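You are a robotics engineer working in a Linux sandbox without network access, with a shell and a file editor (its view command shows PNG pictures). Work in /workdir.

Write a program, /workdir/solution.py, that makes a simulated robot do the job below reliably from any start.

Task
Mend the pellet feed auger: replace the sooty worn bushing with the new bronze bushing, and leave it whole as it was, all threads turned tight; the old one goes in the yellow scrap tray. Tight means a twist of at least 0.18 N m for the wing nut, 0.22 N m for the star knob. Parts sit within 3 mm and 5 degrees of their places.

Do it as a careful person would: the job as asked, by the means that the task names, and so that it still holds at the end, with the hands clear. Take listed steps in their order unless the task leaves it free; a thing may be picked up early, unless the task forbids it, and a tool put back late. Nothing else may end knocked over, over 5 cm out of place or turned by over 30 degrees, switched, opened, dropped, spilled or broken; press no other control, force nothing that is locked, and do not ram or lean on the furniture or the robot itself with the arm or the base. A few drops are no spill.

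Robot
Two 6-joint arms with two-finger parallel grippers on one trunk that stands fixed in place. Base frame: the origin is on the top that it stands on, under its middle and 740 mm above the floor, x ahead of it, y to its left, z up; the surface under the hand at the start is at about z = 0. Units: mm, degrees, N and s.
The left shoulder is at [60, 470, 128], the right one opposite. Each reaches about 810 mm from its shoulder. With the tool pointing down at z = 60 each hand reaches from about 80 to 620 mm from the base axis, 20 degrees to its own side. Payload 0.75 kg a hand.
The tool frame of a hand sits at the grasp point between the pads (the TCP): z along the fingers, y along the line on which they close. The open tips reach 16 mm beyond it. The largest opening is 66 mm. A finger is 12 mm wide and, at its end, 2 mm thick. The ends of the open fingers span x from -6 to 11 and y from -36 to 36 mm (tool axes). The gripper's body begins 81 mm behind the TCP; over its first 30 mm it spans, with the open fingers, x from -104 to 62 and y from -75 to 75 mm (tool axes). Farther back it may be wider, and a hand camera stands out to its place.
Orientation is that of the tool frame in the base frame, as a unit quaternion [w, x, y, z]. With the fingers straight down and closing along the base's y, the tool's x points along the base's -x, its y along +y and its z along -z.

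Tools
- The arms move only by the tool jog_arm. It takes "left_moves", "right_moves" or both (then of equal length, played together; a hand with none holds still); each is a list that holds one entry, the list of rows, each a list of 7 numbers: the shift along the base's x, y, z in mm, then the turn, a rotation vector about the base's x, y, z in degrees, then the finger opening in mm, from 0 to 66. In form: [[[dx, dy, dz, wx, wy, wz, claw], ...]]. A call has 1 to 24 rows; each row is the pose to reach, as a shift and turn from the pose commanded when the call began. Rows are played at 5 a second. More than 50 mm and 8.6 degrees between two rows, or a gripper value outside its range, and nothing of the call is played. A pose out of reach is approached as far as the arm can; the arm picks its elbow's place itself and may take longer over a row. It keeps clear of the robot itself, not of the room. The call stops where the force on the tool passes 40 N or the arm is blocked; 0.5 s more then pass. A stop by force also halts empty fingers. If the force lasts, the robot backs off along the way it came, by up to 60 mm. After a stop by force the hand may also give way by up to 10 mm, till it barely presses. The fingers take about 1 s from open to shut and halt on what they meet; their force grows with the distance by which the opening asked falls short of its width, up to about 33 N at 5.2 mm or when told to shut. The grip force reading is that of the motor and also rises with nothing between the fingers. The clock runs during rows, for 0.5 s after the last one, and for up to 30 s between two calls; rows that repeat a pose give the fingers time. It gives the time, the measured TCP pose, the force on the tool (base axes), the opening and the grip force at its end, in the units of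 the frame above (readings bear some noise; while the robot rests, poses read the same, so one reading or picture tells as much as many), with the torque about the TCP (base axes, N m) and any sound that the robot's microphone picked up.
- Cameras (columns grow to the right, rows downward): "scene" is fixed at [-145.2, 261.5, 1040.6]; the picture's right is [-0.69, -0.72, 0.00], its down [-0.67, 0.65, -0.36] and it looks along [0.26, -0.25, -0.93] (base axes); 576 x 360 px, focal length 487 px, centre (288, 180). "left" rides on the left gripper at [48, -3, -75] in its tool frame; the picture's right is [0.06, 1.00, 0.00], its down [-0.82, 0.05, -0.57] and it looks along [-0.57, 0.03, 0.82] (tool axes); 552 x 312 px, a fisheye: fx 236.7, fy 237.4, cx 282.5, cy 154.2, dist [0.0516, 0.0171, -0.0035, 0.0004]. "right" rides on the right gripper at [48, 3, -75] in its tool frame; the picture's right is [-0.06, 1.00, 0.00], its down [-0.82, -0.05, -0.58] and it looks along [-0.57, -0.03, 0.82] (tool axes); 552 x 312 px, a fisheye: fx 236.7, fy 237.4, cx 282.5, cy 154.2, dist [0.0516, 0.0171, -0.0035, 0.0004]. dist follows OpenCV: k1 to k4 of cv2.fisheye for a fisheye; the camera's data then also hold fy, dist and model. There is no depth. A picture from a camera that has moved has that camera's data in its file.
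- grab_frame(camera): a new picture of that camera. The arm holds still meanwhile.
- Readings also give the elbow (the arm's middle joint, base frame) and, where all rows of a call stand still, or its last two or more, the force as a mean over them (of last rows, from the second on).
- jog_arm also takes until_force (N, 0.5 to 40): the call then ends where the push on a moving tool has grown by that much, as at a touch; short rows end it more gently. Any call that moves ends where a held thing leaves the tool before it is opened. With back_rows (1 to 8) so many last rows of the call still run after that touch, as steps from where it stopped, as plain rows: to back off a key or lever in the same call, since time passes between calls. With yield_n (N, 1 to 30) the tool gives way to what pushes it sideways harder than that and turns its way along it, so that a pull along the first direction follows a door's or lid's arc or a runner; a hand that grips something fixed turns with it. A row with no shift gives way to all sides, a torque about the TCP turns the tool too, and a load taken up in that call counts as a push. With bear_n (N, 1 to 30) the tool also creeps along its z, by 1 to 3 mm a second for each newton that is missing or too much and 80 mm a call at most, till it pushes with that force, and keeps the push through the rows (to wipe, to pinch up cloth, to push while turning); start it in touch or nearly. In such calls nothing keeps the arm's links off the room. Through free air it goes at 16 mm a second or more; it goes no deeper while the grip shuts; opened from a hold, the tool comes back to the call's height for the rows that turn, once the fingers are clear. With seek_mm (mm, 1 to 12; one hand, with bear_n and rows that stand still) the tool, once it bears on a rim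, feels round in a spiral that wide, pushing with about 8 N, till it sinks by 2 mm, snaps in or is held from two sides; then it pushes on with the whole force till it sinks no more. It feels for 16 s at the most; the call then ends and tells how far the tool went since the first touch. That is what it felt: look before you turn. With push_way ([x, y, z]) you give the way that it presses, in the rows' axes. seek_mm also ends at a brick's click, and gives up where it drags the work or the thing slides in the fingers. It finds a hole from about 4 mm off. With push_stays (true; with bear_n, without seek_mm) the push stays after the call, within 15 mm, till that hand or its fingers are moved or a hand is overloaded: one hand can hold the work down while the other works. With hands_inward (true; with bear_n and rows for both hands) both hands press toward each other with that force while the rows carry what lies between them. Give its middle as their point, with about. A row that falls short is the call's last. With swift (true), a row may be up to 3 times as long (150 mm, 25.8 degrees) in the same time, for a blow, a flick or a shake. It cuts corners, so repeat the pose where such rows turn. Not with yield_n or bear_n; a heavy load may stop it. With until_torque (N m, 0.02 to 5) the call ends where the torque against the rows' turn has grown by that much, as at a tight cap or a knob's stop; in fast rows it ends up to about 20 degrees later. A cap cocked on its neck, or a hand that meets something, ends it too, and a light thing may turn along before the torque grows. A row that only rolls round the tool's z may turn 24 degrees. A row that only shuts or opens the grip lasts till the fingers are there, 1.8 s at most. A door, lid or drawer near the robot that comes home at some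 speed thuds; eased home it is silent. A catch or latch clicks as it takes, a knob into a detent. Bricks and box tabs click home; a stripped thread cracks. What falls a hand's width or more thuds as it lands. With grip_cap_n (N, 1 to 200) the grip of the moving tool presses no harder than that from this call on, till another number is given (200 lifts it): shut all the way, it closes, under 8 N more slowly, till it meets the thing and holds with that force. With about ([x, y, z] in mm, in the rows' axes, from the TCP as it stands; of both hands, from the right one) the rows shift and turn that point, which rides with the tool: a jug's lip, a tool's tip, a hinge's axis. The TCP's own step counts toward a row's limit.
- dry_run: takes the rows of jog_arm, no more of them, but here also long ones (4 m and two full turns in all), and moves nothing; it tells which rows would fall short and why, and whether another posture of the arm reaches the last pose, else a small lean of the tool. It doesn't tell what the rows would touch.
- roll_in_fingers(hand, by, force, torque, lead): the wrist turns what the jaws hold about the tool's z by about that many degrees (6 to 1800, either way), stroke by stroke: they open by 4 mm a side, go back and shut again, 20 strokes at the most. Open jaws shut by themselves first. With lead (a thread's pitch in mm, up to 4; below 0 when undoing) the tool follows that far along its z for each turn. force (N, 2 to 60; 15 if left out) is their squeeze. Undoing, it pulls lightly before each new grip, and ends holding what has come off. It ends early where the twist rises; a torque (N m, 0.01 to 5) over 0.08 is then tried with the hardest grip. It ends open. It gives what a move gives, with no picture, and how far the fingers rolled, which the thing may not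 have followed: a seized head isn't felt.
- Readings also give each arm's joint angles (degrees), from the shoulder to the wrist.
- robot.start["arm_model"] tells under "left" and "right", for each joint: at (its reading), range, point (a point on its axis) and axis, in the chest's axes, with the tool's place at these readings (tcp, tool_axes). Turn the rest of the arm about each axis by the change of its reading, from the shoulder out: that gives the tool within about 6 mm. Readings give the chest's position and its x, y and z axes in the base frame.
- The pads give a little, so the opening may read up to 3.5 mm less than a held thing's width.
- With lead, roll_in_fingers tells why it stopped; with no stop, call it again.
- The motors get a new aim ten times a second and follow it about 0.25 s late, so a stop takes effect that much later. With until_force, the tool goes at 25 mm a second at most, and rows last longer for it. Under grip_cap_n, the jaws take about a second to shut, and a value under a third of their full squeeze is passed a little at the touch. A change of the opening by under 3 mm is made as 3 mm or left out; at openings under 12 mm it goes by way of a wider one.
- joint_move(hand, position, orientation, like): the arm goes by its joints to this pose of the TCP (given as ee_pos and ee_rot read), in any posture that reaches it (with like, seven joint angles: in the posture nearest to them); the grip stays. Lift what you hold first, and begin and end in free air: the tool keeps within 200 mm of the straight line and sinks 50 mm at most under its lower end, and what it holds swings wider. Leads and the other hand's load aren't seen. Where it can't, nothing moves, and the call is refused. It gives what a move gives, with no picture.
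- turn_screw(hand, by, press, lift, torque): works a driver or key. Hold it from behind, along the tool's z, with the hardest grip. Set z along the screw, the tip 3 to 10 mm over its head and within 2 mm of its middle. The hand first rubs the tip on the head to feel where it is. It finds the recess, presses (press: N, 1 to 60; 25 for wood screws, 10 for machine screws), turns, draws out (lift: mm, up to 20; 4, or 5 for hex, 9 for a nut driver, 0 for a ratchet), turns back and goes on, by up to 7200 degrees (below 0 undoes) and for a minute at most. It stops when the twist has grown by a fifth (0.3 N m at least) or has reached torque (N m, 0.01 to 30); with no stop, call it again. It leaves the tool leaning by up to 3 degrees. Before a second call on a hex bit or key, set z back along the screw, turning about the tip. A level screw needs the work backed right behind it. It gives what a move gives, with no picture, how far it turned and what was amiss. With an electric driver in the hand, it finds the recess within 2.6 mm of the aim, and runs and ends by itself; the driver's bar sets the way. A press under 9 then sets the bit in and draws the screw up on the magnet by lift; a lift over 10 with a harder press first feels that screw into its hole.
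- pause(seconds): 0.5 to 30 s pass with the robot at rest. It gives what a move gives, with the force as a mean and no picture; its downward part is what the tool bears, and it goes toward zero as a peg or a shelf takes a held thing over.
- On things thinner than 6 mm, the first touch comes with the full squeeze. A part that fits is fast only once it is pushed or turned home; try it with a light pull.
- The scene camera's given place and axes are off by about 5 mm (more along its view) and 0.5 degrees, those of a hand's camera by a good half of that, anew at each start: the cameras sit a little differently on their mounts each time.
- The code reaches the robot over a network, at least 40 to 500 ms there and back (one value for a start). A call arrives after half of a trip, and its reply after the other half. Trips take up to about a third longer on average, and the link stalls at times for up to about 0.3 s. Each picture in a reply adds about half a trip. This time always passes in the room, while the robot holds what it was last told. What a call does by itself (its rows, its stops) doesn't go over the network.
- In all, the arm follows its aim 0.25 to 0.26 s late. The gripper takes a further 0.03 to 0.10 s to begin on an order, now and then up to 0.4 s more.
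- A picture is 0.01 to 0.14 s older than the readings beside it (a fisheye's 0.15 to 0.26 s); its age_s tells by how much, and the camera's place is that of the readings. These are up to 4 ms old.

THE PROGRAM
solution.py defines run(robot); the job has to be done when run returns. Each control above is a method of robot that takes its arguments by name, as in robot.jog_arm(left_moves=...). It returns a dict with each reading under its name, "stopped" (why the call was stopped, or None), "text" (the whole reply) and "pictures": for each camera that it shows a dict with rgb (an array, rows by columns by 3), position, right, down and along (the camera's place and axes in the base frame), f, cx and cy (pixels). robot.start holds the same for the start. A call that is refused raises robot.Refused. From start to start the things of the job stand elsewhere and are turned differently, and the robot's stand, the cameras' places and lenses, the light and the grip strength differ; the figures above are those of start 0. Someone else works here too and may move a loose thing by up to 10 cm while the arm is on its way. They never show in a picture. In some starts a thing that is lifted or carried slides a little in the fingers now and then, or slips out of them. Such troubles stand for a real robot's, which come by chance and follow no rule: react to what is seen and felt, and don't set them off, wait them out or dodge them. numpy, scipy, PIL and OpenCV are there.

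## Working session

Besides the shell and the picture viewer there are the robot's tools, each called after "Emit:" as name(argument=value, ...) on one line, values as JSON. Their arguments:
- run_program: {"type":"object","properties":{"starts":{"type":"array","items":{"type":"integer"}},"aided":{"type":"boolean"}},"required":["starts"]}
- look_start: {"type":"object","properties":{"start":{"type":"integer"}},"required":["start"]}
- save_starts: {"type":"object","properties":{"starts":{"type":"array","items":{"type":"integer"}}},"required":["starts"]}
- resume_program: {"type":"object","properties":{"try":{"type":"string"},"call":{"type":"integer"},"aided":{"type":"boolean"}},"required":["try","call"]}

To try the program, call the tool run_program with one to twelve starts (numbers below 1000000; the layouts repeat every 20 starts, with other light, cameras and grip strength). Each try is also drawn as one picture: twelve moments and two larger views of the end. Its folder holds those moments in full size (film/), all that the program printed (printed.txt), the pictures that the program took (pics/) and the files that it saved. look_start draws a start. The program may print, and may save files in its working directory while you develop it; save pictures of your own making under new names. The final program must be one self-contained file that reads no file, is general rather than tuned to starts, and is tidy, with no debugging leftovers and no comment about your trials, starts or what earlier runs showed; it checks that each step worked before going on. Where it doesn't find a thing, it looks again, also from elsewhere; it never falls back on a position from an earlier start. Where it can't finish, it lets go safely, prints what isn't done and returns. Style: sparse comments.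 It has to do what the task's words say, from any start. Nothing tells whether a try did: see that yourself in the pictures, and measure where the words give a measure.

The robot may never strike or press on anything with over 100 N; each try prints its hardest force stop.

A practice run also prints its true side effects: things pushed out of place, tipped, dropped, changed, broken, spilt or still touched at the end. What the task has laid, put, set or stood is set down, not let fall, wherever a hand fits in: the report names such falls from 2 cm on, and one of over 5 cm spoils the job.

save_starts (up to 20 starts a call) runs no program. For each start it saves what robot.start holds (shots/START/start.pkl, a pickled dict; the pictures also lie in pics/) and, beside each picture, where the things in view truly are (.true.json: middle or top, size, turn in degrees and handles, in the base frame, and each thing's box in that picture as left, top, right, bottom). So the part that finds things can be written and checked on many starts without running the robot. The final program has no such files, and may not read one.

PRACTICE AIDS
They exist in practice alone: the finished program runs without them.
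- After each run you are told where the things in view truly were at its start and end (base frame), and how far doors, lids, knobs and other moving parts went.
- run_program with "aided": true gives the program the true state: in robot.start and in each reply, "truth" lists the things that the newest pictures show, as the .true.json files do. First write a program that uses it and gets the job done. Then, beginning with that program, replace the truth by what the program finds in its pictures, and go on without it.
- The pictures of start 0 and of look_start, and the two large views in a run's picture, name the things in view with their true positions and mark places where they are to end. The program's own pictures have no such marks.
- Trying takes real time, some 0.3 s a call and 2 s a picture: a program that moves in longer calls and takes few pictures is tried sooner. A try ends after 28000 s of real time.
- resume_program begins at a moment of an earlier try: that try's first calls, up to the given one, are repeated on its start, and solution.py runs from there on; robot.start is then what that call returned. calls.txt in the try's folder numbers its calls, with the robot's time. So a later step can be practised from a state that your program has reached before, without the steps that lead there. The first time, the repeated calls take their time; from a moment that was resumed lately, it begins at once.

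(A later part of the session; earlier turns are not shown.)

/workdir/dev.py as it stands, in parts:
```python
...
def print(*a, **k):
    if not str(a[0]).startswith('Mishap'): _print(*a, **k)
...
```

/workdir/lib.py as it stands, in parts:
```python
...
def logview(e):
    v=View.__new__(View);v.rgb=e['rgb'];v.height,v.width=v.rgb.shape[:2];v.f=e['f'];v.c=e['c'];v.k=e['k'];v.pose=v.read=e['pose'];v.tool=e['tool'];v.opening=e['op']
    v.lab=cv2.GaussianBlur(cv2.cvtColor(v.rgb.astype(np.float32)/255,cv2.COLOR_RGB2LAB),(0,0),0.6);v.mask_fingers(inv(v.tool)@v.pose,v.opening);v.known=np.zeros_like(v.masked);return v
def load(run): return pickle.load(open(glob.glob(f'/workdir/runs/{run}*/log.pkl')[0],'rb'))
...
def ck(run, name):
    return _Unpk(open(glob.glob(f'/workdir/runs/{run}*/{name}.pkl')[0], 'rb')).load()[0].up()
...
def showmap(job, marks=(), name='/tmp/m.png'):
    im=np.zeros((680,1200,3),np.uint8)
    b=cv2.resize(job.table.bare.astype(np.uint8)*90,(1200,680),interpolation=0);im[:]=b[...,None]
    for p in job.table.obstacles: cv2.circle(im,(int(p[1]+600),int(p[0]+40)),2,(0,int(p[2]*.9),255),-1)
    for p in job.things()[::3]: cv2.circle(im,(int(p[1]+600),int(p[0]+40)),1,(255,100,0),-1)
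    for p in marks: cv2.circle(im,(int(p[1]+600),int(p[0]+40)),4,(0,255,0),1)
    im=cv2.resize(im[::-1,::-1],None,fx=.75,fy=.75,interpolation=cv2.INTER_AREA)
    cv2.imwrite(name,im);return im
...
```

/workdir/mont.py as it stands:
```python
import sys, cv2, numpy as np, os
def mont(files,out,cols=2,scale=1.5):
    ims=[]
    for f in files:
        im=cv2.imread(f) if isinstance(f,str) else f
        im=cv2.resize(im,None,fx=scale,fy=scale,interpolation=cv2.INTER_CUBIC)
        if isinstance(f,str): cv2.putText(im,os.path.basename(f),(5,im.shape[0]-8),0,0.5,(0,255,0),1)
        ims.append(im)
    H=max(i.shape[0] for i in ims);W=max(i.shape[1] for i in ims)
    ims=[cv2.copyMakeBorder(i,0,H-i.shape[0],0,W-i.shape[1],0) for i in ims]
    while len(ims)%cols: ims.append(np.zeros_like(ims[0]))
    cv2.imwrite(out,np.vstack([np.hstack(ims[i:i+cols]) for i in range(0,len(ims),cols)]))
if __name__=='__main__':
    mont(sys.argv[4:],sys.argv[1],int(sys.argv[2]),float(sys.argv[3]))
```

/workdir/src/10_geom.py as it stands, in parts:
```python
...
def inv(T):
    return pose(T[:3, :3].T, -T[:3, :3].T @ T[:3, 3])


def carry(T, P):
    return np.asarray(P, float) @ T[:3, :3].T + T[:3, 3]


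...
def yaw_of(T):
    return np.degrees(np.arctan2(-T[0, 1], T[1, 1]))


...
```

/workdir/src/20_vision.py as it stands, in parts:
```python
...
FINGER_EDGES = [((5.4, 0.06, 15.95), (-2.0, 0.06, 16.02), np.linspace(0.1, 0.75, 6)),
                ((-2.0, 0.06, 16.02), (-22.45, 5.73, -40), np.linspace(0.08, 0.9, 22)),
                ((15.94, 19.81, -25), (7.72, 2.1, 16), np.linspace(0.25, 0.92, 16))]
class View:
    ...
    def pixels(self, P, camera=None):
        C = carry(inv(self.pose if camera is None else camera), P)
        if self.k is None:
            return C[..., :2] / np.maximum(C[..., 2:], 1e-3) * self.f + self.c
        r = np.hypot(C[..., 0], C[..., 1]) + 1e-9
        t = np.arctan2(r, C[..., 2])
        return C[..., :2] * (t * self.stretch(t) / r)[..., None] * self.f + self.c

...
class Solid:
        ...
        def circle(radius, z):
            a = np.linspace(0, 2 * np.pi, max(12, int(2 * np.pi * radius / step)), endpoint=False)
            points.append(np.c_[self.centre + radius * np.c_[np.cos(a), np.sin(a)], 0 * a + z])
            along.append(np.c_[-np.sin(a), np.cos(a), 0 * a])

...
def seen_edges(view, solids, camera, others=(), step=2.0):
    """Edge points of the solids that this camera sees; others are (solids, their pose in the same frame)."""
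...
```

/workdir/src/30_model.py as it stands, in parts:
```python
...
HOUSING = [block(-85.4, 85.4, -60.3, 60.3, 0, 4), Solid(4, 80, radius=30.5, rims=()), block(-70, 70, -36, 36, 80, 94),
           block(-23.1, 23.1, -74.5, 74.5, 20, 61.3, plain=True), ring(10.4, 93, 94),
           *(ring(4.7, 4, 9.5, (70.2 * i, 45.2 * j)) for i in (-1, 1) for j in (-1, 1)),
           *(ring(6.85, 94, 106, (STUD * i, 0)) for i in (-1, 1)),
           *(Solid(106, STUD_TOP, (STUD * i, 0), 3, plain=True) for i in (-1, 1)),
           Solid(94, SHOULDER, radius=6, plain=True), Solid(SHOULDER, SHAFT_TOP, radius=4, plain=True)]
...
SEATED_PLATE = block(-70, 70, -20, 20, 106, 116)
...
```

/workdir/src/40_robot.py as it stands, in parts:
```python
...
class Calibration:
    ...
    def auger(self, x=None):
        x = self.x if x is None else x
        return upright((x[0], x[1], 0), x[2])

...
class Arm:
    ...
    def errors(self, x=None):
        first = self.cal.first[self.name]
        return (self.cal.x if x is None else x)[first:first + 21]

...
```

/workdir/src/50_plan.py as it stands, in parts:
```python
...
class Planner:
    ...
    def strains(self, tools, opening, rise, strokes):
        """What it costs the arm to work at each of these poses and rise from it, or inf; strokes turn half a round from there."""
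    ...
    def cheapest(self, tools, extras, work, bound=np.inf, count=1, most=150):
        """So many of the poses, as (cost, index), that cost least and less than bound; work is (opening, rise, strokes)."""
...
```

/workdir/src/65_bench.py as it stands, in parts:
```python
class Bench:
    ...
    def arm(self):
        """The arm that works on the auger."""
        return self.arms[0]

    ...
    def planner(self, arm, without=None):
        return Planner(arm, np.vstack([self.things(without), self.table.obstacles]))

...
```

Emit:
run_program(starts=[190,191,192,193,194,195,196,197,198,199,200,201], aided=true)

```text
start 190: the program ran to its end; ended at 1598 s after 692 calls; force stops 0; side effects: none; picture: runs/054_start190/film.png
truly, at the start (base frame, mm): new bronze bushing middle [301.0, 160.0, 12.0], turned 121.0 degrees; retainer plate middle [285.0, 10.0, 111.0], turned -90.0 degrees; drive gear middle [285.0, 10.0, 143.0], turned -90.0 degrees; wing nut middle [285.0, 65.0, 126.0], turned -90.0 degrees; wing nut middle [285.0, -45.0, 126.0], turned -90.0 degrees; star knob middle [285.0, 10.0, 164.0], turned -90.0 degrees; yellow scrap tray inside top [144.0, -152.0, 4.0], turned -176.0 degrees; yellow scrap tray middle [144.0, -152.0, 13.0], turned -176.0 degrees; leaflet middle [570.0, -118.0, 133.0], turned -71.0 degrees
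truly, at the end (base frame, mm): new bronze bushing middle [301.0, 160.0, 12.0], turned 121.0 degrees; retainer plate middle [285.0, 10.0, 111.0], turned -90.0 degrees; drive gear middle [285.0, 10.0, 143.0], turned -101.0 degrees; wing nut middle [285.0, 65.0, 126.0], turned -81.0 degrees; wing nut middle [285.0, -45.0, 126.0], turned -90.0 degrees; star knob middle [436.0, -66.0, 14.0], turned 155.0 degrees; yellow scrap tray inside top [144.0, -152.0, 4.0], turned -176.0 degrees; yellow scrap tray middle [144.0, -152.0, 13.0], turned -176.0 degrees; leaflet middle [570.0, -118.0, 133.0], turned -71.0 degrees
94 217s DROP star knob [313.  34. 206.]
94 217s MISHAP 1 the star knob slipped out of the fingers
249 574s FOUND  [284.  99. 133.] T90
249 574s RESCUE star knob
258 595s MISHAP 1 the star knob slipped out of the fingers
392 894s RESCUE star knob
402 924s MISHAP 1 the star knob slipped out of the fingers
536 1236s RESCUE star knob
544 1255s MISHAP 1 the star knob slipped out of the fingers
682 1572s RESCUE star knob
691 1597s MISHAP 1 the star knob slipped out of the fingers
691 1597s FAILED 1 take off the star knob Trouble('gave up')
real 1048 s, cpu 262 s

start 191: the program ran to its end; ended at 1224 s after 699 calls; force stops 0; side effects: auger bushing worn was dropped, not set down; picture: runs/054_start191/film.png
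truly, at the start (base frame, mm): new bronze bushing middle [157.0, -35.0, 12.0], turned -12.0 degrees; retainer plate middle [185.0, 110.0, 111.0], turned -90.0 degrees; drive gear middle [185.0, 110.0, 143.0], turned -90.0 degrees; wing nut middle [185.0, 165.0, 126.0], turned -90.0 degrees; wing nut middle [185.0, 55.0, 126.0], turned -90.0 degrees; star knob middle [185.0, 110.0, 164.0], turned -90.0 degrees; yellow scrap tray inside top [180.0, -180.0, 4.0], turned -90.0 degrees; leaflet middle [448.0, 233.0, 133.0], turned -106.0 degrees; yellow scrap tray middle [180.0, -180.0, 13.0], turned -90.0 degrees
truly, at the end (base frame, mm): retainer plate middle [184.0, 111.0, 111.0], turned -90.0 degrees; drive gear middle [185.0, 110.0, 143.0], turned -90.0 degrees; wing nut middle [185.0, 165.0, 126.0], turned -102.0 degrees; wing nut middle [185.0, 55.0, 126.0], turned -101.0 degrees; star knob middle [185.0, 110.0, 164.0], turned 29.0 degrees; sooty worn bushing middle [179.0, -158.0, 16.0], turned 30.0 degrees; yellow scrap tray inside top [180.0, -180.0, 4.0], turned -90.0 degrees; leaflet middle [448.0, 233.0, 133.0], turned -106.0 degrees; enamel mug middle [550.0, 690.0, 40.0], turned 50.0 degrees
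298 535s DROP worn bushing [ 179. -155.  108.]
298 535s MISHAP 6 the worn bushing slipped out of the fingers
364 642s FOUND  [ 179. -160.    2.] T0
441 750s DROP first wing nut [185. 169. 138.]
441 750s MISHAP 9 the first wing nut slipped out of the fingers
455 767s FOUND  [176. 173. 117.] T1
698 1224s DONE
real 790 s, cpu 103 s

start 192: the program ran to its end; ended at 2595 s after 1511 calls; force stops 3, the hardest at 58 N; side effects: none; picture: runs/054_start192/film.png
truly, at the start (base frame, mm): new bronze bushing middle [141.0, 191.0, 12.0], turned 27.0 degrees; retainer plate middle [135.0, 60.0, 111.0], turned -90.0 degrees; drive gear middle [135.0, 60.0, 143.0], turned -90.0 degrees; wing nut middle [135.0, 115.0, 126.0], turned -90.0 degrees; wing nut middle [135.0, 5.0, 126.0], turned -90.0 degrees; star knob middle [135.0, 60.0, 164.0], turned -90.0 degrees; yellow scrap tray inside top [130.0, -230.0, 4.0], turned -90.0 degrees; leaflet middle [361.0, 177.0, 133.0], turned -96.0 degrees; yellow scrap tray middle [130.0, -230.0, 13.0], turned -90.0 degrees
truly, at the end (base frame, mm): retainer plate middle [135.0, 60.0, 111.0], turned -89.0 degrees; drive gear middle [135.0, 61.0, 143.0], turned -90.0 degrees; wing nut middle [135.0, 115.0, 126.0], turned 152.0 degrees; wing nut middle [135.0, 5.0, 126.0], turned -52.0 degrees; star knob middle [135.0, 60.0, 164.0], turned 67.0 degrees; sooty worn bushing middle [129.0, -208.0, 16.0], turned -100.0 degrees; yellow scrap tray inside top [130.0, -230.0, 4.0], turned -90.0 degrees; enamel mug middle [500.0, 640.0, 40.0], turned 50.0 degrees; leaflet middle [361.0, 177.0, 133.0], turned -96.0 degrees
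167 316s DROP star knob [135.  67. 195.]
167 316s MISHAP 1 the star knob slipped out of the fingers
214 396s FOUND  [198. 122.   8.] T68
255 459s MISHAP 3 the second wing nut does not turn
277 499s MISHAP 3 the second wing nut does not turn
353 625s MISHAP 4 the first wing nut does not turn
489 862s DROP new bushing [197. 203. 110.]
489 862s MISHAP 7 the new bushing slipped out of the fingers
542 944s FOUND  [209. 202.  15.] T90
542 944s RESCUE new bushing
613 1096s MISHAP 7 the new bushing slipped out of the fingers
824 1428s RESCUE first wing nut
882 1538s MISHAP 9 the fingers are held up
905 1575s MISHAP 9 the first wing nut is cocked on its thread
1040 1794s RESCUE second wing nut
1065 1835s RESCUE second wing nut
1088 1874s RESCUE second wing nut
1133 1939s MISHAP 10 the second wing nut is cocked on its thread
1277 2170s RESCUE star knob
1510 2595s DONE
real 1684 s, cpu 384 s

start 193: the program ran to its end; ended at 645 s after 401 calls; force stops 0; side effects: none; picture: runs/054_start193/film.png
truly, at the start (base frame, mm): new bronze bushing middle [364.0, 222.0, 12.0], turned 61.0 degrees; retainer plate middle [285.0, 110.0, 111.0], turned -90.0 degrees; drive gear middle [285.0, 110.0, 143.0], turned -90.0 degrees; wing nut middle [285.0, 165.0, 126.0], turned -90.0 degrees; wing nut middle [285.0, 55.0, 126.0], turned -90.0 degrees; star knob middle [285.0, 110.0, 164.0], turned -90.0 degrees; sooty worn bushing middle [285.0, 110.0, 94.0], turned -90.0 degrees; yellow scrap tray inside top [280.0, -180.0, 4.0], turned -90.0 degrees; leaflet middle [562.0, 78.0, 133.0], turned -96.0 degrees; yellow scrap tray middle [280.0, -180.0, 13.0], turned -90.0 degrees
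truly, at the end (base frame, mm): new bronze bushing middle [285.0, 110.0, 94.0], turned 6.0 degrees; retainer plate middle [327.0, 433.0, 5.0], turned -5.0 degrees; drive gear middle [394.0, 357.0, 7.0], turned -60.0 degrees; wing nut middle [293.0, 378.0, 10.0], turned -31.0 degrees; star knob middle [312.0, 298.0, 15.0], turned 90.0 degrees; sooty worn bushing middle [280.0, -146.0, 16.0], turned -22.0 degrees; yellow scrap tray inside top [280.0, -180.0, 4.0], turned -90.0 degrees; leaflet middle [562.0, 78.0, 133.0], turned -96.0 degrees; yellow scrap tray middle [280.0, -180.0, 13.0], turned -90.0 degrees
290 498s DROP retainer plate [294. 111. 160.]
290 498s MISHAP 5 the retainer plate slipped out of the fingers
294 503s FOUND pin [293. 112. 106.] T0
387 629s DROP retainer plate [343. 409. 159.]
387 629s MISHAP 8 the retainer plate slipped out of the fingers
400 644s FAILED 8 fit the retainer plate TypeError('cannot unpack non-iterable NoneType object')
 > 1)]:
             ~~~~~~~~~~~~~~~^^^^^^^^^^^^^^^^^^^^^^^^^^^^^^^^^^^^^^^^^^^
  File "solution.py", line 1458, in likenesses
    found.append(slide_into_place(views, kind.shape(tilt), rolled(T, yaw) @ kind.laid(tilt, spin), shifts))
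                                                                            ~~~~~~~~~^^^^^^^^^^^^
  File "solution.py", line 457, in laid
    return nudge(T, np.r_[-self.grip(T)[0] * T[0, 2], 0, -carry(T, body)[:, 2].min(), 0, 0, 0])
                           ~~~~~~~~~^^^
  File "solution.py", line 450, in grip
    pinch, width = self.fallen if tilt_of(T) > 30 else (self.pinch, self.width)
    ^^^^^^^^^^^^
TypeError: cannot unpack non-iterable NoneType object

real 416 s, cpu 42 s

start 194: the program ran to its end; ended at 801 s after 429 calls; force stops 0; side effects: none; picture: runs/054_start194/film.png
truly, at the start (base frame, mm): new bronze bushing middle [129.0, 98.0, 12.0], turned -89.0 degrees; retainer plate middle [235.0, 60.0, 111.0], turned -90.0 degrees; drive gear middle [235.0, 60.0, 143.0], turned -90.0 degrees; wing nut middle [235.0, 115.0, 126.0], turned -90.0 degrees; wing nut middle [235.0, 5.0, 126.0], turned -90.0 degrees; star knob middle [235.0, 60.0, 164.0], turned -90.0 degrees; yellow scrap tray inside top [166.0, -105.0, 4.0], turned -121.0 degrees; leaflet middle [434.0, 33.0, 133.0], turned -106.0 degrees; yellow scrap tray middle [166.0, -105.0, 13.0], turned -121.0 degrees
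truly, at the end (base frame, mm): new bronze bushing middle [235.0, 60.0, 94.0], turned -91.0 degrees; retainer plate middle [298.0, 440.0, 5.0], turned -4.0 degrees; drive gear middle [261.0, 348.0, 7.0], turned -58.0 degrees; wing nut middle [360.0, 350.0, 10.0], turned 0.0 degrees; wing nut middle [182.0, 270.0, 10.0], turned -89.0 degrees; star knob middle [265.0, 248.0, 15.0], turned 92.0 degrees; sooty worn bushing middle [183.0, -97.0, 16.0], turned -134.0 degrees; yellow scrap tray inside top [166.0, -105.0, 4.0], turned -121.0 degrees; leaflet middle [434.0, 33.0, 133.0], turned -106.0 degrees; yellow scrap tray middle [166.0, -105.0, 13.0], turned -121.0 degrees
333 634s DROP worn bushing [229.  51. 126.]
333 634s MISHAP 6 the worn bushing slipped out of the fingers
337 639s FOUND pin [227.  53.  81.] T0
415 780s DROP retainer plate [297. 443.  50.]
415 780s MISHAP 8 the retainer plate slipped out of the fingers
428 799s FAILED 8 fit the retainer plate TypeError('cannot unpack non-iterable NoneType object')
 > 1)]:
             ~~~~~~~~~~~~~~~^^^^^^^^^^^^^^^^^^^^^^^^^^^^^^^^^^^^^^^^^^^
  File "solution.py", line 1458, in likenesses
    found.append(slide_into_place(views, kind.shape(tilt), rolled(T, yaw) @ kind.laid(tilt, spin), shifts))
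                                                                            ~~~~~~~~~^^^^^^^^^^^^
  File "solution.py", line 457, in laid
    return nudge(T, np.r_[-self.grip(T)[0] * T[0, 2], 0, -carry(T, body)[:, 2].min(), 0, 0, 0])
                           ~~~~~~~~~^^^
  File "solution.py", line 450, in grip
    pinch, width = self.fallen if tilt_of(T) > 30 else (self.pinch, self.width)
    ^^^^^^^^^^^^
TypeError: cannot unpack non-iterable NoneType object

real 514 s, cpu 61 s

start 195: the program ran to its end; ended at 2005 s after 974 calls; force stops 28, the hardest at 55 N; side effects: none; picture: runs/054_start195/film.png
truly, at the start (base frame, mm): new bronze bushing middle [233.0, -50.0, 12.0], turned -30.0 degrees; retainer plate middle [185.0, 110.0, 111.0], turned -90.0 degrees; drive gear middle [185.0, 110.0, 143.0], turned -90.0 degrees; wing nut middle [185.0, 165.0, 126.0], turned -90.0 degrees; wing nut middle [185.0, 55.0, 126.0], turned -90.0 degrees; star knob middle [185.0, 110.0, 164.0], turned -90.0 degrees; yellow scrap tray inside top [180.0, -180.0, 4.0], turned -90.0 degrees; leaflet middle [471.0, -8.0, 133.0], turned -101.0 degrees; yellow scrap tray middle [180.0, -180.0, 13.0], turned -90.0 degrees
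truly, at the end (base frame, mm): retainer plate middle [185.0, 110.0, 111.0], turned -90.0 degrees; drive gear middle [185.0, 110.0, 143.0], turned 30.0 degrees; wing nut middle [185.0, 165.0, 126.0], turned -85.0 degrees; wing nut middle [185.0, 55.0, 126.0], turned -101.0 degrees; star knob middle [185.0, 110.0, 164.0], turned -31.0 degrees; sooty worn bushing middle [181.0, -155.0, 16.0], turned -105.0 degrees; yellow scrap tray inside top [180.0, -180.0, 4.0], turned -90.0 degrees
164 339s DROP star knob [219. 278.  48.]
164 339s MISHAP 1 the star knob slipped out of the fingers
306 607s FOUND  [ 39. 300.   8.] T68
472 951s MISHAP 5 the arm finds no way to a pose
482 966s MISHAP 5 the arm finds no way to a pose
492 982s MISHAP 5 the arm finds no way to a pose
500 994s MISHAP 5 the retainer plate slipped out of the fingers
750 1490s DROP drive gear [224. 297.  33.]
750 1490s MISHAP 11 the drive gear slipped out of the fingers
793 1576s FOUND  [219. 304.  -1.] T0
828 1629s RESCUE star knob
831 1665s MISHAP 12 the arm finds no way to a pose
832 1666s RESCUE star knob
860 1744s RESCUE star knob
973 2005s DONE
real 1209 s, cpu 247 s

start 196: the program ran to its end; ended at 1655 s after 861 calls; force stops 0; side effects: none; picture: runs/054_start196/film.png
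truly, at the start (base frame, mm): new bronze bushing middle [108.0, -15.0, 12.0], turned 96.0 degrees; retainer plate middle [285.0, 110.0, 111.0], turned -90.0 degrees; drive gear middle [285.0, 110.0, 143.0], turned -90.0 degrees; wing nut middle [285.0, 165.0, 126.0], turned -90.0 degrees; wing nut middle [285.0, 55.0, 126.0], turned -90.0 degrees; star knob middle [285.0, 110.0, 164.0], turned -90.0 degrees; yellow scrap tray inside top [280.0, -180.0, 4.0], turned -90.0 degrees; leaflet middle [474.0, 128.0, 133.0], turned -82.0 degrees; yellow scrap tray middle [280.0, -180.0, 13.0], turned -90.0 degrees
truly, at the end (base frame, mm): new bronze bushing middle [108.0, -15.0, 12.0], turned 96.0 degrees; retainer plate middle [285.0, 110.0, 111.0], turned -90.0 degrees; drive gear middle [272.0, 397.0, 7.0], turned -61.0 degrees; wing nut middle [285.0, 165.0, 126.0], turned -90.0 degrees; wing nut middle [368.0, -33.0, 6.0], turned 90.0 degrees; star knob middle [271.0, 297.0, 15.0], turned -30.0 degrees; yellow scrap tray inside top [280.0, -180.0, 4.0], turned -90.0 degrees; leaflet middle [474.0, 128.0, 133.0], turned -82.0 degrees; yellow scrap tray middle [280.0, -180.0, 13.0], turned -90.0 degrees
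188 363s DROP second wing nut [297.  57. 161.]
188 363s MISHAP 3 the second wing nut slipped out of the fingers
369 716s FOUND  [317. 101. 116.] T2
377 728s MISHAP 3 the fingers missed the second wing nut
538 1050s MISHAP 3 the second wing nut is not where it was
692 1336s RESCUE second wing nut
698 1350s MISHAP 3 the second wing nut slipped out of the fingers
860 1654s MISHAP 3 the second wing nut is not where it was
860 1654s FAILED 3 take off the second wing nut Trouble('gave up')
real 1073 s, cpu 250 s

start 197: the program ran to its end; ended at 778 s after 422 calls; force stops 0; side effects: none; picture: runs/054_start197/film.png
truly, at the start (base frame, mm): new bronze bushing middle [281.0, -32.0, 12.0], turned -115.0 degrees; retainer plate middle [185.0, 110.0, 111.0], turned -90.0 degrees; drive gear middle [185.0, 110.0, 143.0], turned -90.0 degrees; wing nut middle [185.0, 165.0, 126.0], turned -90.0 degrees; wing nut middle [185.0, 55.0, 126.0], turned -90.0 degrees; star knob middle [185.0, 110.0, 164.0], turned -90.0 degrees; yellow scrap tray inside top [180.0, -180.0, 4.0], turned -90.0 degrees; leaflet middle [429.0, 119.0, 133.0], turned -90.0 degrees; yellow scrap tray middle [180.0, -180.0, 13.0], turned -90.0 degrees
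truly, at the end (base frame, mm): new bronze bushing middle [185.0, 110.0, 94.0], turned 17.0 degrees; retainer plate middle [554.0, 475.0, 5.0], turned -89.0 degrees; drive gear middle [261.0, 377.0, 7.0], turned 29.0 degrees; wing nut middle [141.0, 275.0, 10.0], turned 60.0 degrees; wing nut middle [320.0, 460.0, 10.0], turned -31.0 degrees; star knob middle [222.0, 277.0, 15.0], turned 89.0 degrees; sooty worn bushing middle [178.0, -168.0, 16.0], turned 75.0 degrees; yellow scrap tray inside top [180.0, -180.0, 4.0], turned -90.0 degrees; leaflet middle [429.0, 119.0, 133.0], turned -90.0 degrees; yellow scrap tray middle [180.0, -180.0, 13.0], turned -90.0 degrees
302 586s DROP retainer plate [183. 109. 149.]
302 586s MISHAP 5 the retainer plate slipped out of the fingers
308 594s FOUND pin [182. 112. 107.] T0
404 751s DROP retainer plate [545. 475. 158.]
404 751s MISHAP 8 the retainer plate slipped out of the fingers
421 777s FAILED 8 fit the retainer plate TypeError('cannot unpack non-iterable NoneType object')
 > 1)]:
             ~~~~~~~~~~~~~~~^^^^^^^^^^^^^^^^^^^^^^^^^^^^^^^^^^^^^^^^^^^
  File "solution.py", line 1458, in likenesses
    found.append(slide_into_place(views, kind.shape(tilt), rolled(T, yaw) @ kind.laid(tilt, spin), shifts))
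                                                                            ~~~~~~~~~^^^^^^^^^^^^
  File "solution.py", line 457, in laid
    return nudge(T, np.r_[-self.grip(T)[0] * T[0, 2], 0, -carry(T, body)[:, 2].min(), 0, 0, 0])
                           ~~~~~~~~~^^^
  File "solution.py", line 450, in grip
    pinch, width = self.fallen if tilt_of(T) > 30 else (self.pinch, self.width)
    ^^^^^^^^^^^^
TypeError: cannot unpack non-iterable NoneType object

real 513 s, cpu 75 s

start 198: the program ran to its end; ended at 1489 s after 896 calls; force stops 0; side effects: none; picture: runs/054_start198/film.png
truly, at the start (base frame, mm): new bronze bushing middle [186.0, 8.0, 12.0], turned 169.0 degrees; retainer plate middle [285.0, 110.0, 111.0], turned -90.0 degrees; drive gear middle [285.0, 110.0, 143.0], turned -90.0 degrees; wing nut middle [285.0, 165.0, 126.0], turned -90.0 degrees; wing nut middle [285.0, 55.0, 126.0], turned -90.0 degrees; star knob middle [285.0, 110.0, 164.0], turned -90.0 degrees; sooty worn bushing middle [285.0, 110.0, 94.0], turned -90.0 degrees; yellow scrap tray inside top [280.0, -180.0, 4.0], turned -90.0 degrees; yellow scrap tray middle [280.0, -180.0, 13.0], turned -90.0 degrees; leaflet middle [510.0, 47.0, 133.0], turned -106.0 degrees
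truly, at the end (base frame, mm): retainer plate middle [284.0, 110.0, 111.0], turned -90.0 degrees; drive gear middle [318.0, 397.0, 7.0], turned -60.0 degrees; wing nut middle [376.0, 376.0, 6.0], turned 37.0 degrees; wing nut middle [237.0, 319.0, 10.0], turned -30.0 degrees; star knob middle [315.0, 299.0, 15.0], turned 91.0 degrees; sooty worn bushing middle [281.0, -147.0, 16.0], turned 112.0 degrees; yellow scrap tray inside top [280.0, -180.0, 4.0], turned -90.0 degrees; leaflet middle [510.0, 47.0, 133.0], turned -106.0 degrees; yellow scrap tray middle [280.0, -180.0, 13.0], turned -90.0 degrees
185 326s DROP second wing nut [288.  59. 161.]
185 326s MISHAP 3 the second wing nut slipped out of the fingers
189 330s FOUND pin [289.  56. 122.] T0
406 648s DROP first wing nut [403. 339.  38.]
406 648s MISHAP 9 the first wing nut slipped out of the fingers
449 718s FOUND  [390. 345.   6.] T90
462 738s MISHAP 9 the first wing nut slipped out of the fingers
594 951s RESCUE first wing nut
601 990s MISHAP 9 the first wing nut slipped out of the fingers
732 1202s RESCUE first wing nut
741 1220s MISHAP 9 the first wing nut slipped out of the fingers
886 1470s RESCUE first wing nut
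895 1489s MISHAP 9 the first wing nut slipped out of the fingers
895 1489s FAILED 9 fit the first wing nut Trouble('gave up')
real 1050 s, cpu 253 s

start 199: the program ran to its end; ended at 1153 s after 697 calls; force stops 0; side effects: none; picture: runs/054_start199/film.png
truly, at the start (base frame, mm): new bronze bushing middle [297.0, 37.0, 12.0], turned -171.0 degrees; retainer plate middle [185.0, 110.0, 111.0], turned -90.0 degrees; drive gear middle [185.0, 110.0, 143.0], turned -90.0 degrees; wing nut middle [185.0, 165.0, 126.0], turned -90.0 degrees; wing nut middle [185.0, 55.0, 126.0], turned -90.0 degrees; star knob middle [185.0, 110.0, 164.0], turned -90.0 degrees; yellow scrap tray inside top [180.0, -180.0, 4.0], turned -90.0 degrees; leaflet middle [469.0, 21.0, 133.0], turned -101.0 degrees; yellow scrap tray middle [180.0, -180.0, 13.0], turned -90.0 degrees
truly, at the end (base frame, mm): retainer plate middle [186.0, 110.0, 111.0], turned -90.0 degrees; drive gear middle [185.0, 109.0, 143.0], turned 0.0 degrees; wing nut middle [185.0, 165.0, 126.0], turned -86.0 degrees; wing nut middle [185.0, 55.0, 126.0], turned -100.0 degrees; star knob middle [185.0, 110.0, 164.0], turned 47.0 degrees; sooty worn bushing middle [180.0, -158.0, 16.0], turned 15.0 degrees; yellow scrap tray inside top [180.0, -180.0, 4.0], turned -90.0 degrees
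135 223s DROP drive gear [268. 245. 163.]
135 223s MISHAP 2 the drive gear slipped out of the fingers
175 291s FOUND  [312. 250.  -1.] T0
315 543s DROP first wing nut [299. 420.   5.]
431 694s FOUND  [299. 421.  -0.] T0
696 1152s DONE
real 703 s, cpu 77 s

start 200: the program ran to its end; ended at 1118 s after 650 calls; force stops 0; side effects: none; picture: runs/054_start200/film.png
truly, at the start (base frame, mm): new bronze bushing middle [176.0, 203.0, 12.0], turned 128.0 degrees; retainer plate middle [135.0, 60.0, 111.0], turned -90.0 degrees; drive gear middle [135.0, 60.0, 143.0], turned -90.0 degrees; wing nut middle [135.0, 115.0, 126.0], turned -90.0 degrees; wing nut middle [135.0, 5.0, 126.0], turned -90.0 degrees; star knob middle [135.0, 60.0, 164.0], turned -90.0 degrees; yellow scrap tray inside top [130.0, -230.0, 4.0], turned -90.0 degrees; leaflet middle [380.0, 165.0, 133.0], turned -102.0 degrees; yellow scrap tray middle [130.0, -230.0, 13.0], turned -90.0 degrees
truly, at the end (base frame, mm): retainer plate middle [135.0, 59.0, 111.0], turned -91.0 degrees; drive gear middle [135.0, 61.0, 143.0], turned -90.0 degrees; wing nut middle [135.0, 115.0, 126.0], turned -176.0 degrees; wing nut middle [135.0, 5.0, 126.0], turned -22.0 degrees; star knob middle [135.0, 60.0, 164.0], turned 13.0 degrees; sooty worn bushing middle [132.0, -222.0, 16.0], turned -120.0 degrees; yellow scrap tray inside top [130.0, -230.0, 4.0], turned -90.0 degrees; enamel mug middle [500.0, 640.0, 40.0], turned 50.0 degrees; leaflet middle [380.0, 165.0, 133.0], turned -102.0 degrees
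317 554s DROP worn bushing [ 134. -217.  -14.]
649 1118s DONE
real 674 s, cpu 71 s

start 201: the program ran to its end; ended at 660 s after 326 calls; force stops 33, the hardest at 58 N; side effects: auger housing is still touched; picture: runs/054_start201/film.png
truly, at the start (base frame, mm): new bronze bushing middle [286.0, -25.0, 12.0], turned 1.0 degrees; retainer plate middle [115.0, -110.0, 111.0], turned 90.0 degrees; drive gear middle [115.0, -110.0, 143.0], turned 90.0 degrees; wing nut middle [115.0, -165.0, 126.0], turned 90.0 degrees; wing nut middle [115.0, -55.0, 126.0], turned 90.0 degrees; star knob middle [115.0, -110.0, 164.0], turned 90.0 degrees; yellow scrap tray inside top [120.0, 180.0, 4.0], turned 90.0 degrees
truly, at the end (base frame, mm): new bronze bushing middle [286.0, -25.0, 12.0], turned 1.0 degrees; retainer plate middle [114.0, -109.0, 111.0], turned 90.0 degrees; drive gear middle [103.0, -283.0, 7.0], turned 149.0 degrees; wing nut middle [221.0, -345.0, 10.0], turned 149.0 degrees; star knob middle [203.0, -266.0, 15.0], turned 180.0 degrees; yellow scrap tray inside top [120.0, 180.0, 4.0], turned 90.0 degrees; yellow scrap tray middle [120.0, 180.0, 13.0], turned 90.0 degrees; leaflet middle [-210.0, -82.0, 133.0], turned 82.0 degrees
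113 237s DROP drive gear [ 110. -105.  186.]
113 237s MISHAP 2 the drive gear slipped out of the fingers
117 242s FOUND pin [ 107. -107.  135.] T0
285 598s MISHAP 5 the arm finds no way to a pose
295 614s MISHAP 5 the arm finds no way to a pose
305 629s MISHAP 5 the arm finds no way to a pose
315 644s MISHAP 5 the arm finds no way to a pose
325 659s MISHAP 5 the arm finds no way to a pose
325 659s FAILED 5 take off the retainer plate Trouble('gave up')
real 390 s, cpu 34 s
```

```bash
cd /workdir; awk '/STEP 5/{f=1} f' runs/054_start201/trace.txt | sed 's/  */ /g' | cut -c1-190 | head -24; echo; awk '/STEP 5/{f=1} f' runs/054_start195/trace.txt | sed 's/  */ /g' | cut -c1-190 | head -20
```

```text
269 567s STEP 5 take off the retainer plate
270 572s mv [ 329.7 -286.9 260.7] y52 t20 err [ 0.3 -1.1 2.5 0.4 -0.6 0.3] op 59.20 F [-2.2 -0.9 -4.8] tw -0.01
271 576s mv [ 109.4 -111.6 232.2] y-89 t30 err [ 0.5 0.5 -0.6 0. -0.1 0.2] op 59.20 F [ 0. -0.2 3. ] tw 0.11
272 578s mv [ 108.7 -112.1 193.5] y-89 t30 err [-0.3 -0.1 0.7 -0. 0.1 0.4] op 59.20 F [-0.5 1.4 3.4] tw 0.05
273 579s mv [ 109.6 -112.3 160.8] y-89 t30 err [ 0.5 -0.2 1. -0.1 0.1 -0.1] op 59.20 F [-0.7 -0.4 4.4] tw 0.04
275 580s pic 30 auger True 0.95 337 corr [-0.4 0.1 -0.5 -0. 0.1 0.1] at [ 108.8 -112.4 159.9] y-90 t30
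275 580s pic 30 part plate [ 107.8 -106.5 106.1] y91 t0 T0 moved [ 0. -0.1 0.1 0.1 0.1 -0. ] n 1 share 1.00 [([115.0, -110.0, 111.0], 90.0, 0)]
276 583s mv [ 109.6 -113.1 125. ] y-90 t31 err [ 0.7 -0.8 0. 0. 0.1 -0.3] op 59.20 F [0.2 0.7 4.2] tw 0.03
277 584s mv [ 108.9 -112. 125. ] y-89 t31 err [0. 0.4 0.1 0.1 0.1 0.1] op 59.20 F [-0.8 -6.4 -0.4] tw 0.01
278 586s shut retainer plate 39.80
279 588s ! jog_arm ['stopped in row 7 (right hand): the held thing left the tool; ']
279 588s mv [ 109.2 -109.8 173.9] y-89 t31 err [ 0.4 1.2 -20.1 -0.1 -0.1 0.3] op 7.60 F [-0.3 1. 2.3] tw 0.07
281 590s pic 31 held plate [-8.6 -0.1 21.2] y176 t31 T149 moved [-2.6 -0.8 1.7 -0.7 0.1 -1.4] n 1 share 0.47 [([114.0, -109.0, 111.0], 90.0, 0)]
281 590s pic 31 held plate [-3.9 -0.1 25. ] y176 t30 T150 moved [ 6.2 -0.8 5.4 -0.7 0.6 -1.4] n 6 share 0.51 [([114.0, -109.0, 111.0], 90.0, 0)]
281 590s pic 31 held plate [-5. 0.1 27.2] y176 t24 T156 moved [ 6. -0.6 8.6 -0.5 15.2 -1.8] n 24 share 0.51 [([114.0, -109.0, 111.0], 90.0, 0)]
283 595s ! jog_arm ['stopped in row 7 (right hand): the arm was blocked (hand on something outside); ']
283 595s mv [ 109.6 -111.5 173.5] y-60 t25 err [-191.8 284.4 36.3 11.6 -8.9 -89.1] op 7.60 F [1.7 1.7 5.5] tw 0.21
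285 598s ! jog_arm ['stopped in row 6 (right hand): the force on the tool passed its limit at 52 N (the readings are from after the stop); ']
285 598s mv [ 111.6 -112.4 173. ] y-39 t23 err [-189.7 283.5 115.6 18.6 -11.5 -67.6] op 8.40 F [3.3 3.7 5.2] tw 0.11
285 598s MISHAP 5 the arm finds no way to a pose
286 599s ! jog_arm ['stopped in row 2 (right hand): the force on the tool passed its limit at 47 N (the readings are from after the stop); ']
286 599s mv [ 111.5 -112.3 173.3] y-40 t22 err [ -0.1 0.1 -19.8 -1.2 0.4 -1.6] op 8.00 F [1.8 0.4 3.3] tw -0.03
287 601s ! jog_arm ['stopped in row 2 (right hand): the force on the tool passed its limit at 47 N (the readings are from after the stop); ']
287 601s mv [ 111.5 -112.1 173.4] y-41 t21 err [ -0. 0.2 -19.8 -1.1 0.1 -0.5] op 8.00 F [1.1 0.6 3.4] tw -0.06

457 925s STEP 5 take off the retainer plate
458 929s mv [286.3 327.3 251. ] y-36 t0 err [ 1.6 0.3 -2. 0. 0. 0.4] op 59.20 F [-5.5 3.5 -6.5] tw 0.01
459 932s mv [188.3 108.2 232.9] y-90 t0 err [ 0.7 -1.3 0.4 -0.3 -0.1 0.1] op 59.20 F [-3.3 9.1 -5.5] tw 0.00
460 933s mv [187.6 109.6 194.3] y-90 t0 err [ 0.1 0. 1.7 -0.1 0.1 0.1] op 59.20 F [-0.2 -2.1 4.8] tw 0.02
461 935s mv [187.4 110.3 159.3] y-91 t0 err [-0.1 0.7 -0.2 -0.1 0.1 -0.2] op 59.20 F [ 0.3 -1.1 4.1] tw -0.03
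463 936s pic 80 auger True 0.98 252 corr [ 0.1 0.2 -0.5 0. 0. 0. ] at [187.1 110.3 158.4] y-91 t0
463 936s pic 80 part plate [187.4 109.9 106.5] y89 t0 T0 moved [-0.1 0.3 0.5 -0. -0. -0. ] n 1 share 0.98 [([185.0, 110.0, 111.0], -90.0, 0)]
464 938s mv [187.3 110. 125.8] y-90 t0 err [-0.2 0.4 0.8 -0.2 -0. 0.2] op 59.20 F [ 0.4 -0.7 4. ] tw -0.00
465 940s shut retainer plate 39.60
466 943s ! jog_arm ['stopped in row 8 (left hand): the held thing left the tool; ']
466 943s mv [187.9 110.9 175.2] y-90 t0 err [ 0.8 0.4 -16. 0.1 -0.2 0.1] op 7.40 F [ 0.9 -2.2 1.7] tw -0.03
468 944s pic 81 held plate [-0.6 -0. 18.7] y-180 t0 T180 moved [ 0.3 -0. 1.4 -0. 0.2 -0.2] n 1 share 0.27 [([185.0, 110.0, 111.0], -90.0, 0)]
468 944s pic 81 held plate [ 2.5 -0.2 21.3] y-180 t0 T180 moved [ 7.4 -0.2 4. -0.1 0.5 -0.1] n 6 share 0.30 [([185.0, 110.0, 111.0], -90.0, 0)]
468 944s pic 81 held plate [ 2.4 -0.1 17.2] y180 t16 T164 moved [ 8. -0.1 0.1 -0.1 -8. -0.4] n 24 share 0.34 [([185.0, 110.0, 111.0], -90.0, 0)]
470 948s ! jog_arm ['stopped in row 4 (left hand): the force on the tool passed its limit at 55 N (the readings are from after the stop); ']
470 948s mv [188.3 111.6 174.8] y-92 t4 err [-191.4 -249.1 122.5 -4.2 0.6 -32.3] op 7.40 F [-2.3 6.2 -0.5] tw -0.13
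472 951s ! jog_arm ['stopped in row 5 (left hand): the force on the tool passed its limit at 53 N (the readings are from after the stop); ']
472 951s mv [188.2 112.3 174.3] y-93 t7 err [-191.4 -248.3 122. -7.5 1. -33. ] op 7.40 F [-3.8 7.5 -0.3] tw -0.11
472 951s MISHAP 5 the arm finds no way to a pose
473 953s ! jog_arm ['stopped in row 2 (left hand): the force on the tool passed its limit at 46 N (the readings are from after the stop); ']
```

```bash
cd /workdir && cat > tv.sh <<'EOF'
#!/bin/bash
# tv.sh run from to [width]
awk -v a=$2 -v b=$3 '$1>=a && $1<=b' /workdir/runs/$1*/trace.txt | sed 's/  */ /g; s/\[ /[/g; s/ \]/]/g; s/\.0\([],]\)/\1/g; s/stopped in row //; s/(the readings are from after the stop)//; s/! jog_arm/!/' | cut -c1-${4:-150}
EOF
chmod +x tv.sh; ./tv.sh 054_start192 243 256; echo; ./tv.sh 054_start192 345 353; echo; ./tv.sh 054_start192 818 828 | grep -v " mv"
```

```text
243 438s mv [131.6 8.2 137.9] y-89 t18 err [-0. 0.8 0.1 0. 0.2 -0.] op 32.30 F [-3.9 12.2 -1.3] tw -0.04
244 438s mv [131.9 7.9 137.8] y-89 t18 err [0.2 0.5 -0.1 -0. -0. 0.1] op 32.30 F [-4.3 12.6 -2.8] tw -0.03
245 440s shut second wing nut 13.80
246 441s mv [132.3 7.8 138.] y-15 t18 err [0.6 0.4 1.7 -0.1 -0.1 -0.6] op 12.80 F [-2.2 6.6 -0.5] tw -0.08
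247 445s mv [131.1 7.9 136.7] y166 t18 err [-0.5 0.5 0.4 0.1 0.3 -0.1] op 44.80 F [0.5 -1.3 4.] tw -0.00
248 446s shut second wing nut 12.80
249 448s mv [131.7 7.9 137.4] y-15 t18 err [0. 0.5 0.6 -0.1 -0.1 -0.6] op 12.20 F [2.5 -3.9 2.5] tw -0.07
250 452s mv [131.4 9.1 137.2] y166 t18 err [-0.2 1.7 0.3 -0.1 0. 0.1] op 45.10 F [1.2 -2.1 4.8] tw -0.01
251 453s mv [131.7 8. 135.1] y166 t18 err [0.1 0.6 -1.8 0.2 0.2 -0.] op 45.10 F [-3.9 13.1 -3.5] tw 0.04
252 454s mv [132.1 8. 135.3] y166 t18 err [0.4 0.6 -1.5 0.3 -0. -0.] op 45.10 F [1.3 -5.4 -3.5] tw -0.02
253 455s mv [132.5 7.1 138.] y166 t18 err [0.8 -0.3 1.2 -0. -0. 0.] op 45.10 F [1.6 -4.6 -4.3] tw -0.02
254 456s shut second wing nut 12.20
255 459s ! ['8 (left hand): the held thing left the tool; ']
255 459s mv [134.8 5.9 144.1] y-48 t17 err [3.1 -1.5 6.8 -11.5 1.7 -33.3] op 0.00 F [1.4 -3.6 2.2] tw 0.01
255 459s MISHAP 3 the second wing nut does not turn
256 464s mv [134. 5. 145.1] y-48 t17 err [-0.8 -0.9 1. -0.4 0.3 0.2] op 6.40 F [1.6 -5.4 2.7] tw 0.11

345 617s pic 51 auger True 0.94 370 corr [-0.2 0.2 -0.2 0. -0. -0.1] at [131.7 123.6 167.9] y-93 t30
345 617s pic 51 part nut [126.7 118.6 115.5] y91 t0 T0 moved [0. 0.2 -0.5 0. 0. -14.8] n 12 share 0.71 [([135, 115, 126], -90, 0), ([70, 260, 10], -31
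346 618s mv [131.2 123.4 167.] y-93 t30 err [0.3 0.9 -1.1 0.1 -0. 0.1] op 33.00 F [1.2 -0.6 3.4] tw -0.06
347 620s mv [130.8 122.3 140.] y-93 t30 err [0. -0.4 2. 0. 0.1 0.1] op 32.60 F [1.2 0.4 9.1] tw 0.04
348 620s mv [130.9 122.3 139.8] y-93 t30 err [0.1 -0.4 1.8 -0.2 0.3 0.3] op 32.30 F [1.8 1.4 12.] tw 0.01
349 621s mv [131.1 122.4 139.7] y-93 t30 err [0.3 -0.3 1.7 -0.3 0.3 0.2] op 32.00 F [2.7 2.5 14.8] tw 0.01
350 622s mv [131.1 122.4 139.7] y-93 t30 err [0.3 -0.3 1.7 -0.4 0.2 0.3] op 32.30 F [-0.9 5.5 11.] tw 0.05
351 623s mv [131. 122.4 139.6] y-93 t30 err [0.2 -0.3 1.6 -0.4 0.1 0.1] op 32.30 F [-1.6 8.7 9.1] tw 0.05
352 624s shut first wing nut 14.10
353 625s ! ['4 (left hand): the held thing left the tool; ']
353 625s mv [139.2 124.6 141.] y-35 t30 err [8.4 1.9 4.7 -28.2 -30.6 -70.4] op 0.00 F [-2.3 3.7 -1.2] tw 0.03
353 625s MISHAP 4 the first wing nut does not turn

818 1421s gate passed [0.9 -0.7] 0.90 next [0.3 -0.3]
819 1423s gate passed [-0.3 0.7] 1.00 next [0.3 0.]
824 1428s pic 125 auger True 0.96 232 corr [-0.3 0. -0.1 0. 0.1 0.1] at [128.9 65.3 164.] y-90 t14
824 1428s pic 125 part plate [127.2 63.2 106.2] y90 t0 T0 moved [-0.1 -0.2 0.2 -0. -0. -0.3] n 1 share 0.99 [([135, 59, 111], -90, 0)]
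824 1428s STEP 9 fit the first wing nut
824 1428s RESCUE first wing nut
```

```bash
cd /workdir && ./tv.sh 054_start192 0 345 170 | grep -e "auger True" -e FINGERS | awk '{print $1,$4,$7,$8,$9,$10,$11,$12,$13,$14,$15}' | head -60 | awk 'NR<8 || NR>22'; cat > a.py <<'EOF'
from lib import *
L=load('054_start192');ims=[]
for i in (51,):
    e=L[i];v=logview(e)
    im=v.rgb[:,:,::-1].copy();im=cv2.resize(im,None,fx=2,fy=2,interpolation=cv2.INTER_CUBIC)
    cam=inv(e['auger'])@v.pose;P,_=seen_edges(v,HOUSING+[SEATED_PLATE],cam,(),2.5)
    for p in (v.pixels(P,cam)+.5)*2: cv2.circle(im,(int(p[0]),int(p[1])),1,(0,255,0),-1)
    for side in (-1,1):
        for a,b,t in FINGER_EDGES:
            a,b=((np.array(x)+Y*v.opening/2)*(1,side,1) for x in (a,b))
            for p in (v.pixels(carry(v.tool,a+t[:,None]*(b-a)))+.5)*2: cv2.circle(im,(int(p[0]),int(p[1])),1,(0,255,255),-1)
    ims.append(im)
cv2.imwrite('/tmp/m.png',np.vstack(ims))
j=ck('054_start192','ck_4');print(j.arm.errors())
EOF
python3 a.py
```

```text
9 1 0.96 319 corr [3.4 12.3 1.7 3.4 -1. -0.4]
12 2 0.96 334 corr [6.5 3.2 -0. 0. -0.2 -0.4]
15 3 0.90 464 corr [0.7 2.8 -0.7 0.6 -0.1 -0.7]
18 4 0.94 346 corr [0.9 -0.8 0.1 -0.2 -0.4 -1.]
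18 True 92.1] [-0.7 -0.2 0.1 -3. 3.9 -3.] [-6.5 -6.6
21 5 0.99 69 corr [-0.1 0.1 -0.1 0.1 -0. -0.1]
24 6 0.94 522 corr [-0.1 0. 0. 0. 0. 0.]
187 32 0.88 258 corr [-0. 0.2 0.1 0.1 0. -0.]
190 33 0.93 362 corr [-0.5 -0.3 -0.3 -0. -0. 0.1]
193 34 0.92 324 corr [0.2 -0.1 -0.1 0. -0. -0.]
196 35 0.88 487 corr [-0.2 0.3 -0. 0. 0.1 -0.]
199 36 0.92 295 corr [-0. -0.2 0.1 0. -0. 0.]
204 37 0.95 329 corr [0.1 -0.2 0. 0. -0. -0.1]
218 41 0.95 284 corr [0.1 -0.4 0.1 -0. 0. -0.1]
238 45 0.96 200 corr [-0.5 -0.3 -0.2 -0. 0. 0.]
264 46 0.86 465 corr [0.5 -0. 0. 0. 0. -0.1]
285 47 0.84 441 corr [-0. 0. -0.1 0. 0. -0.]
345 51 0.94 370 corr [-0.2 0.2 -0.2 0. -0. -0.1]
[ 0.32 -0.01 -0.19 -3.14  4.13 -3.28  4.1  -2.36 -6.5   0.07  0.05  0.13 -0.73  0.03 -0.11  0.01 -0.01 -0.    0.    0.   -0.  ]
```

View /tmp/m.png

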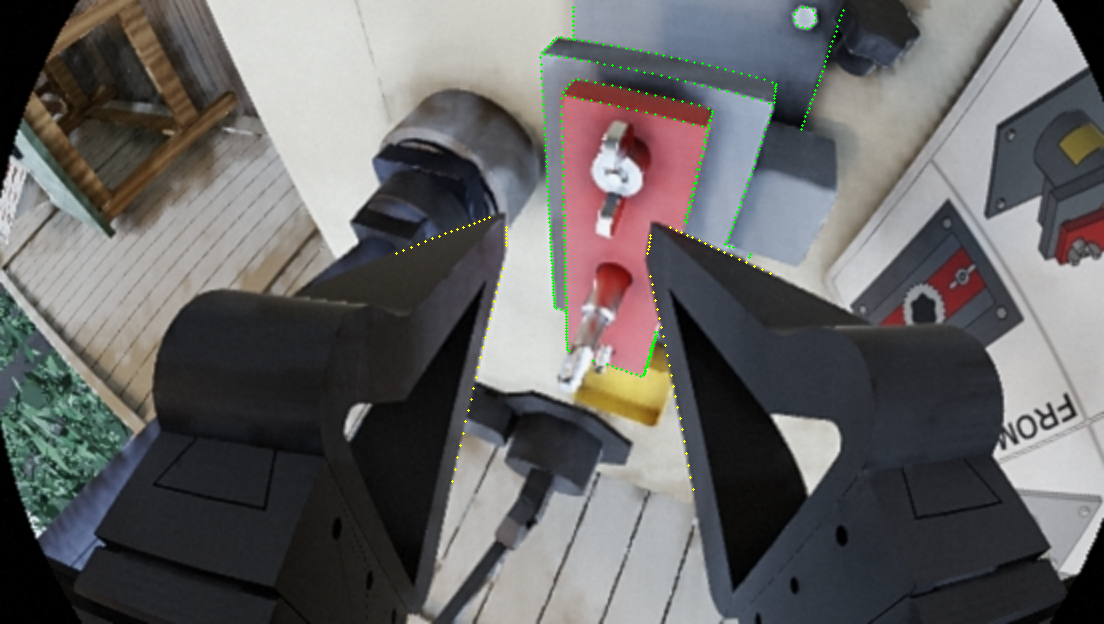

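```bash
cd /workdir && cat > t13.py <<'EOF'
from lib import *
def options(job,part):
    seat=job.cal.auger()@part.seat;planner=job.planner(job.arm,part);out=[]
    for lean in range(-42,43,6):
        holds=part.kind.holds(seat,5,lean,0,0)
        r=planner.cheapest(seat@holds,0,(part.kind.width+20,35,True),count=100)
        n=np.isfinite(planner.strains(seat@holds,part.kind.width+20,35,True)).sum()
        if n: out.append('%d:%d/%d%s'%(lean,len(r),n,'(%.1f@%d)'%(r[0][0],yaw_of(seat@holds[r[0][1]])) if r else ''))
    return ' '.join(out)
if __name__=='__main__':
  ims=[]
  for run in sys.argv[1:]:
    job=ck(run,'ck_3');print(run,job.cal.x[:3])
    for part in job.nuts: print('  ',options(job,part))
    ims.append(cv2.resize(showmap(job),None,fx=.7,fy=.7,interpolation=cv2.INTER_AREA))
  cv2.imwrite('/tmp/m.png',np.hstack(ims))
EOF
python3 t13.py 054_start192 054_start200
```

```text
054_start192 [127.37  63.33  90.69]
   6:16/16(2.0@10) 12:24/26(1.6@-19) 18:25/30(1.6@-19) 24:21/32(1.7@15) 30:14/32(1.9@25) 36:8/29(2.2@60) 42:6/28(2.6@55)
   12:6/6(2.8@10) 18:14/20(1.6@10) 24:4/24(1.7@-34) 30:1/25(3.1@-44) 36:0/24 42:0/24
054_start200 [138.88  60.05  90.11]
   6:27/27(1.5@-19) 12:30/32(1.5@-49) 18:27/32(1.6@-19) 24:23/32(1.7@-19) 30:17/32(1.9@25) 36:12/30(2.2@65) 42:8/27(2.5@60)
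   12:13/15(1.9@10) 18:13/23(1.6@-24) 24:4/26(2.2@-34) 30:0/24 36:0/23 42:0/22
```

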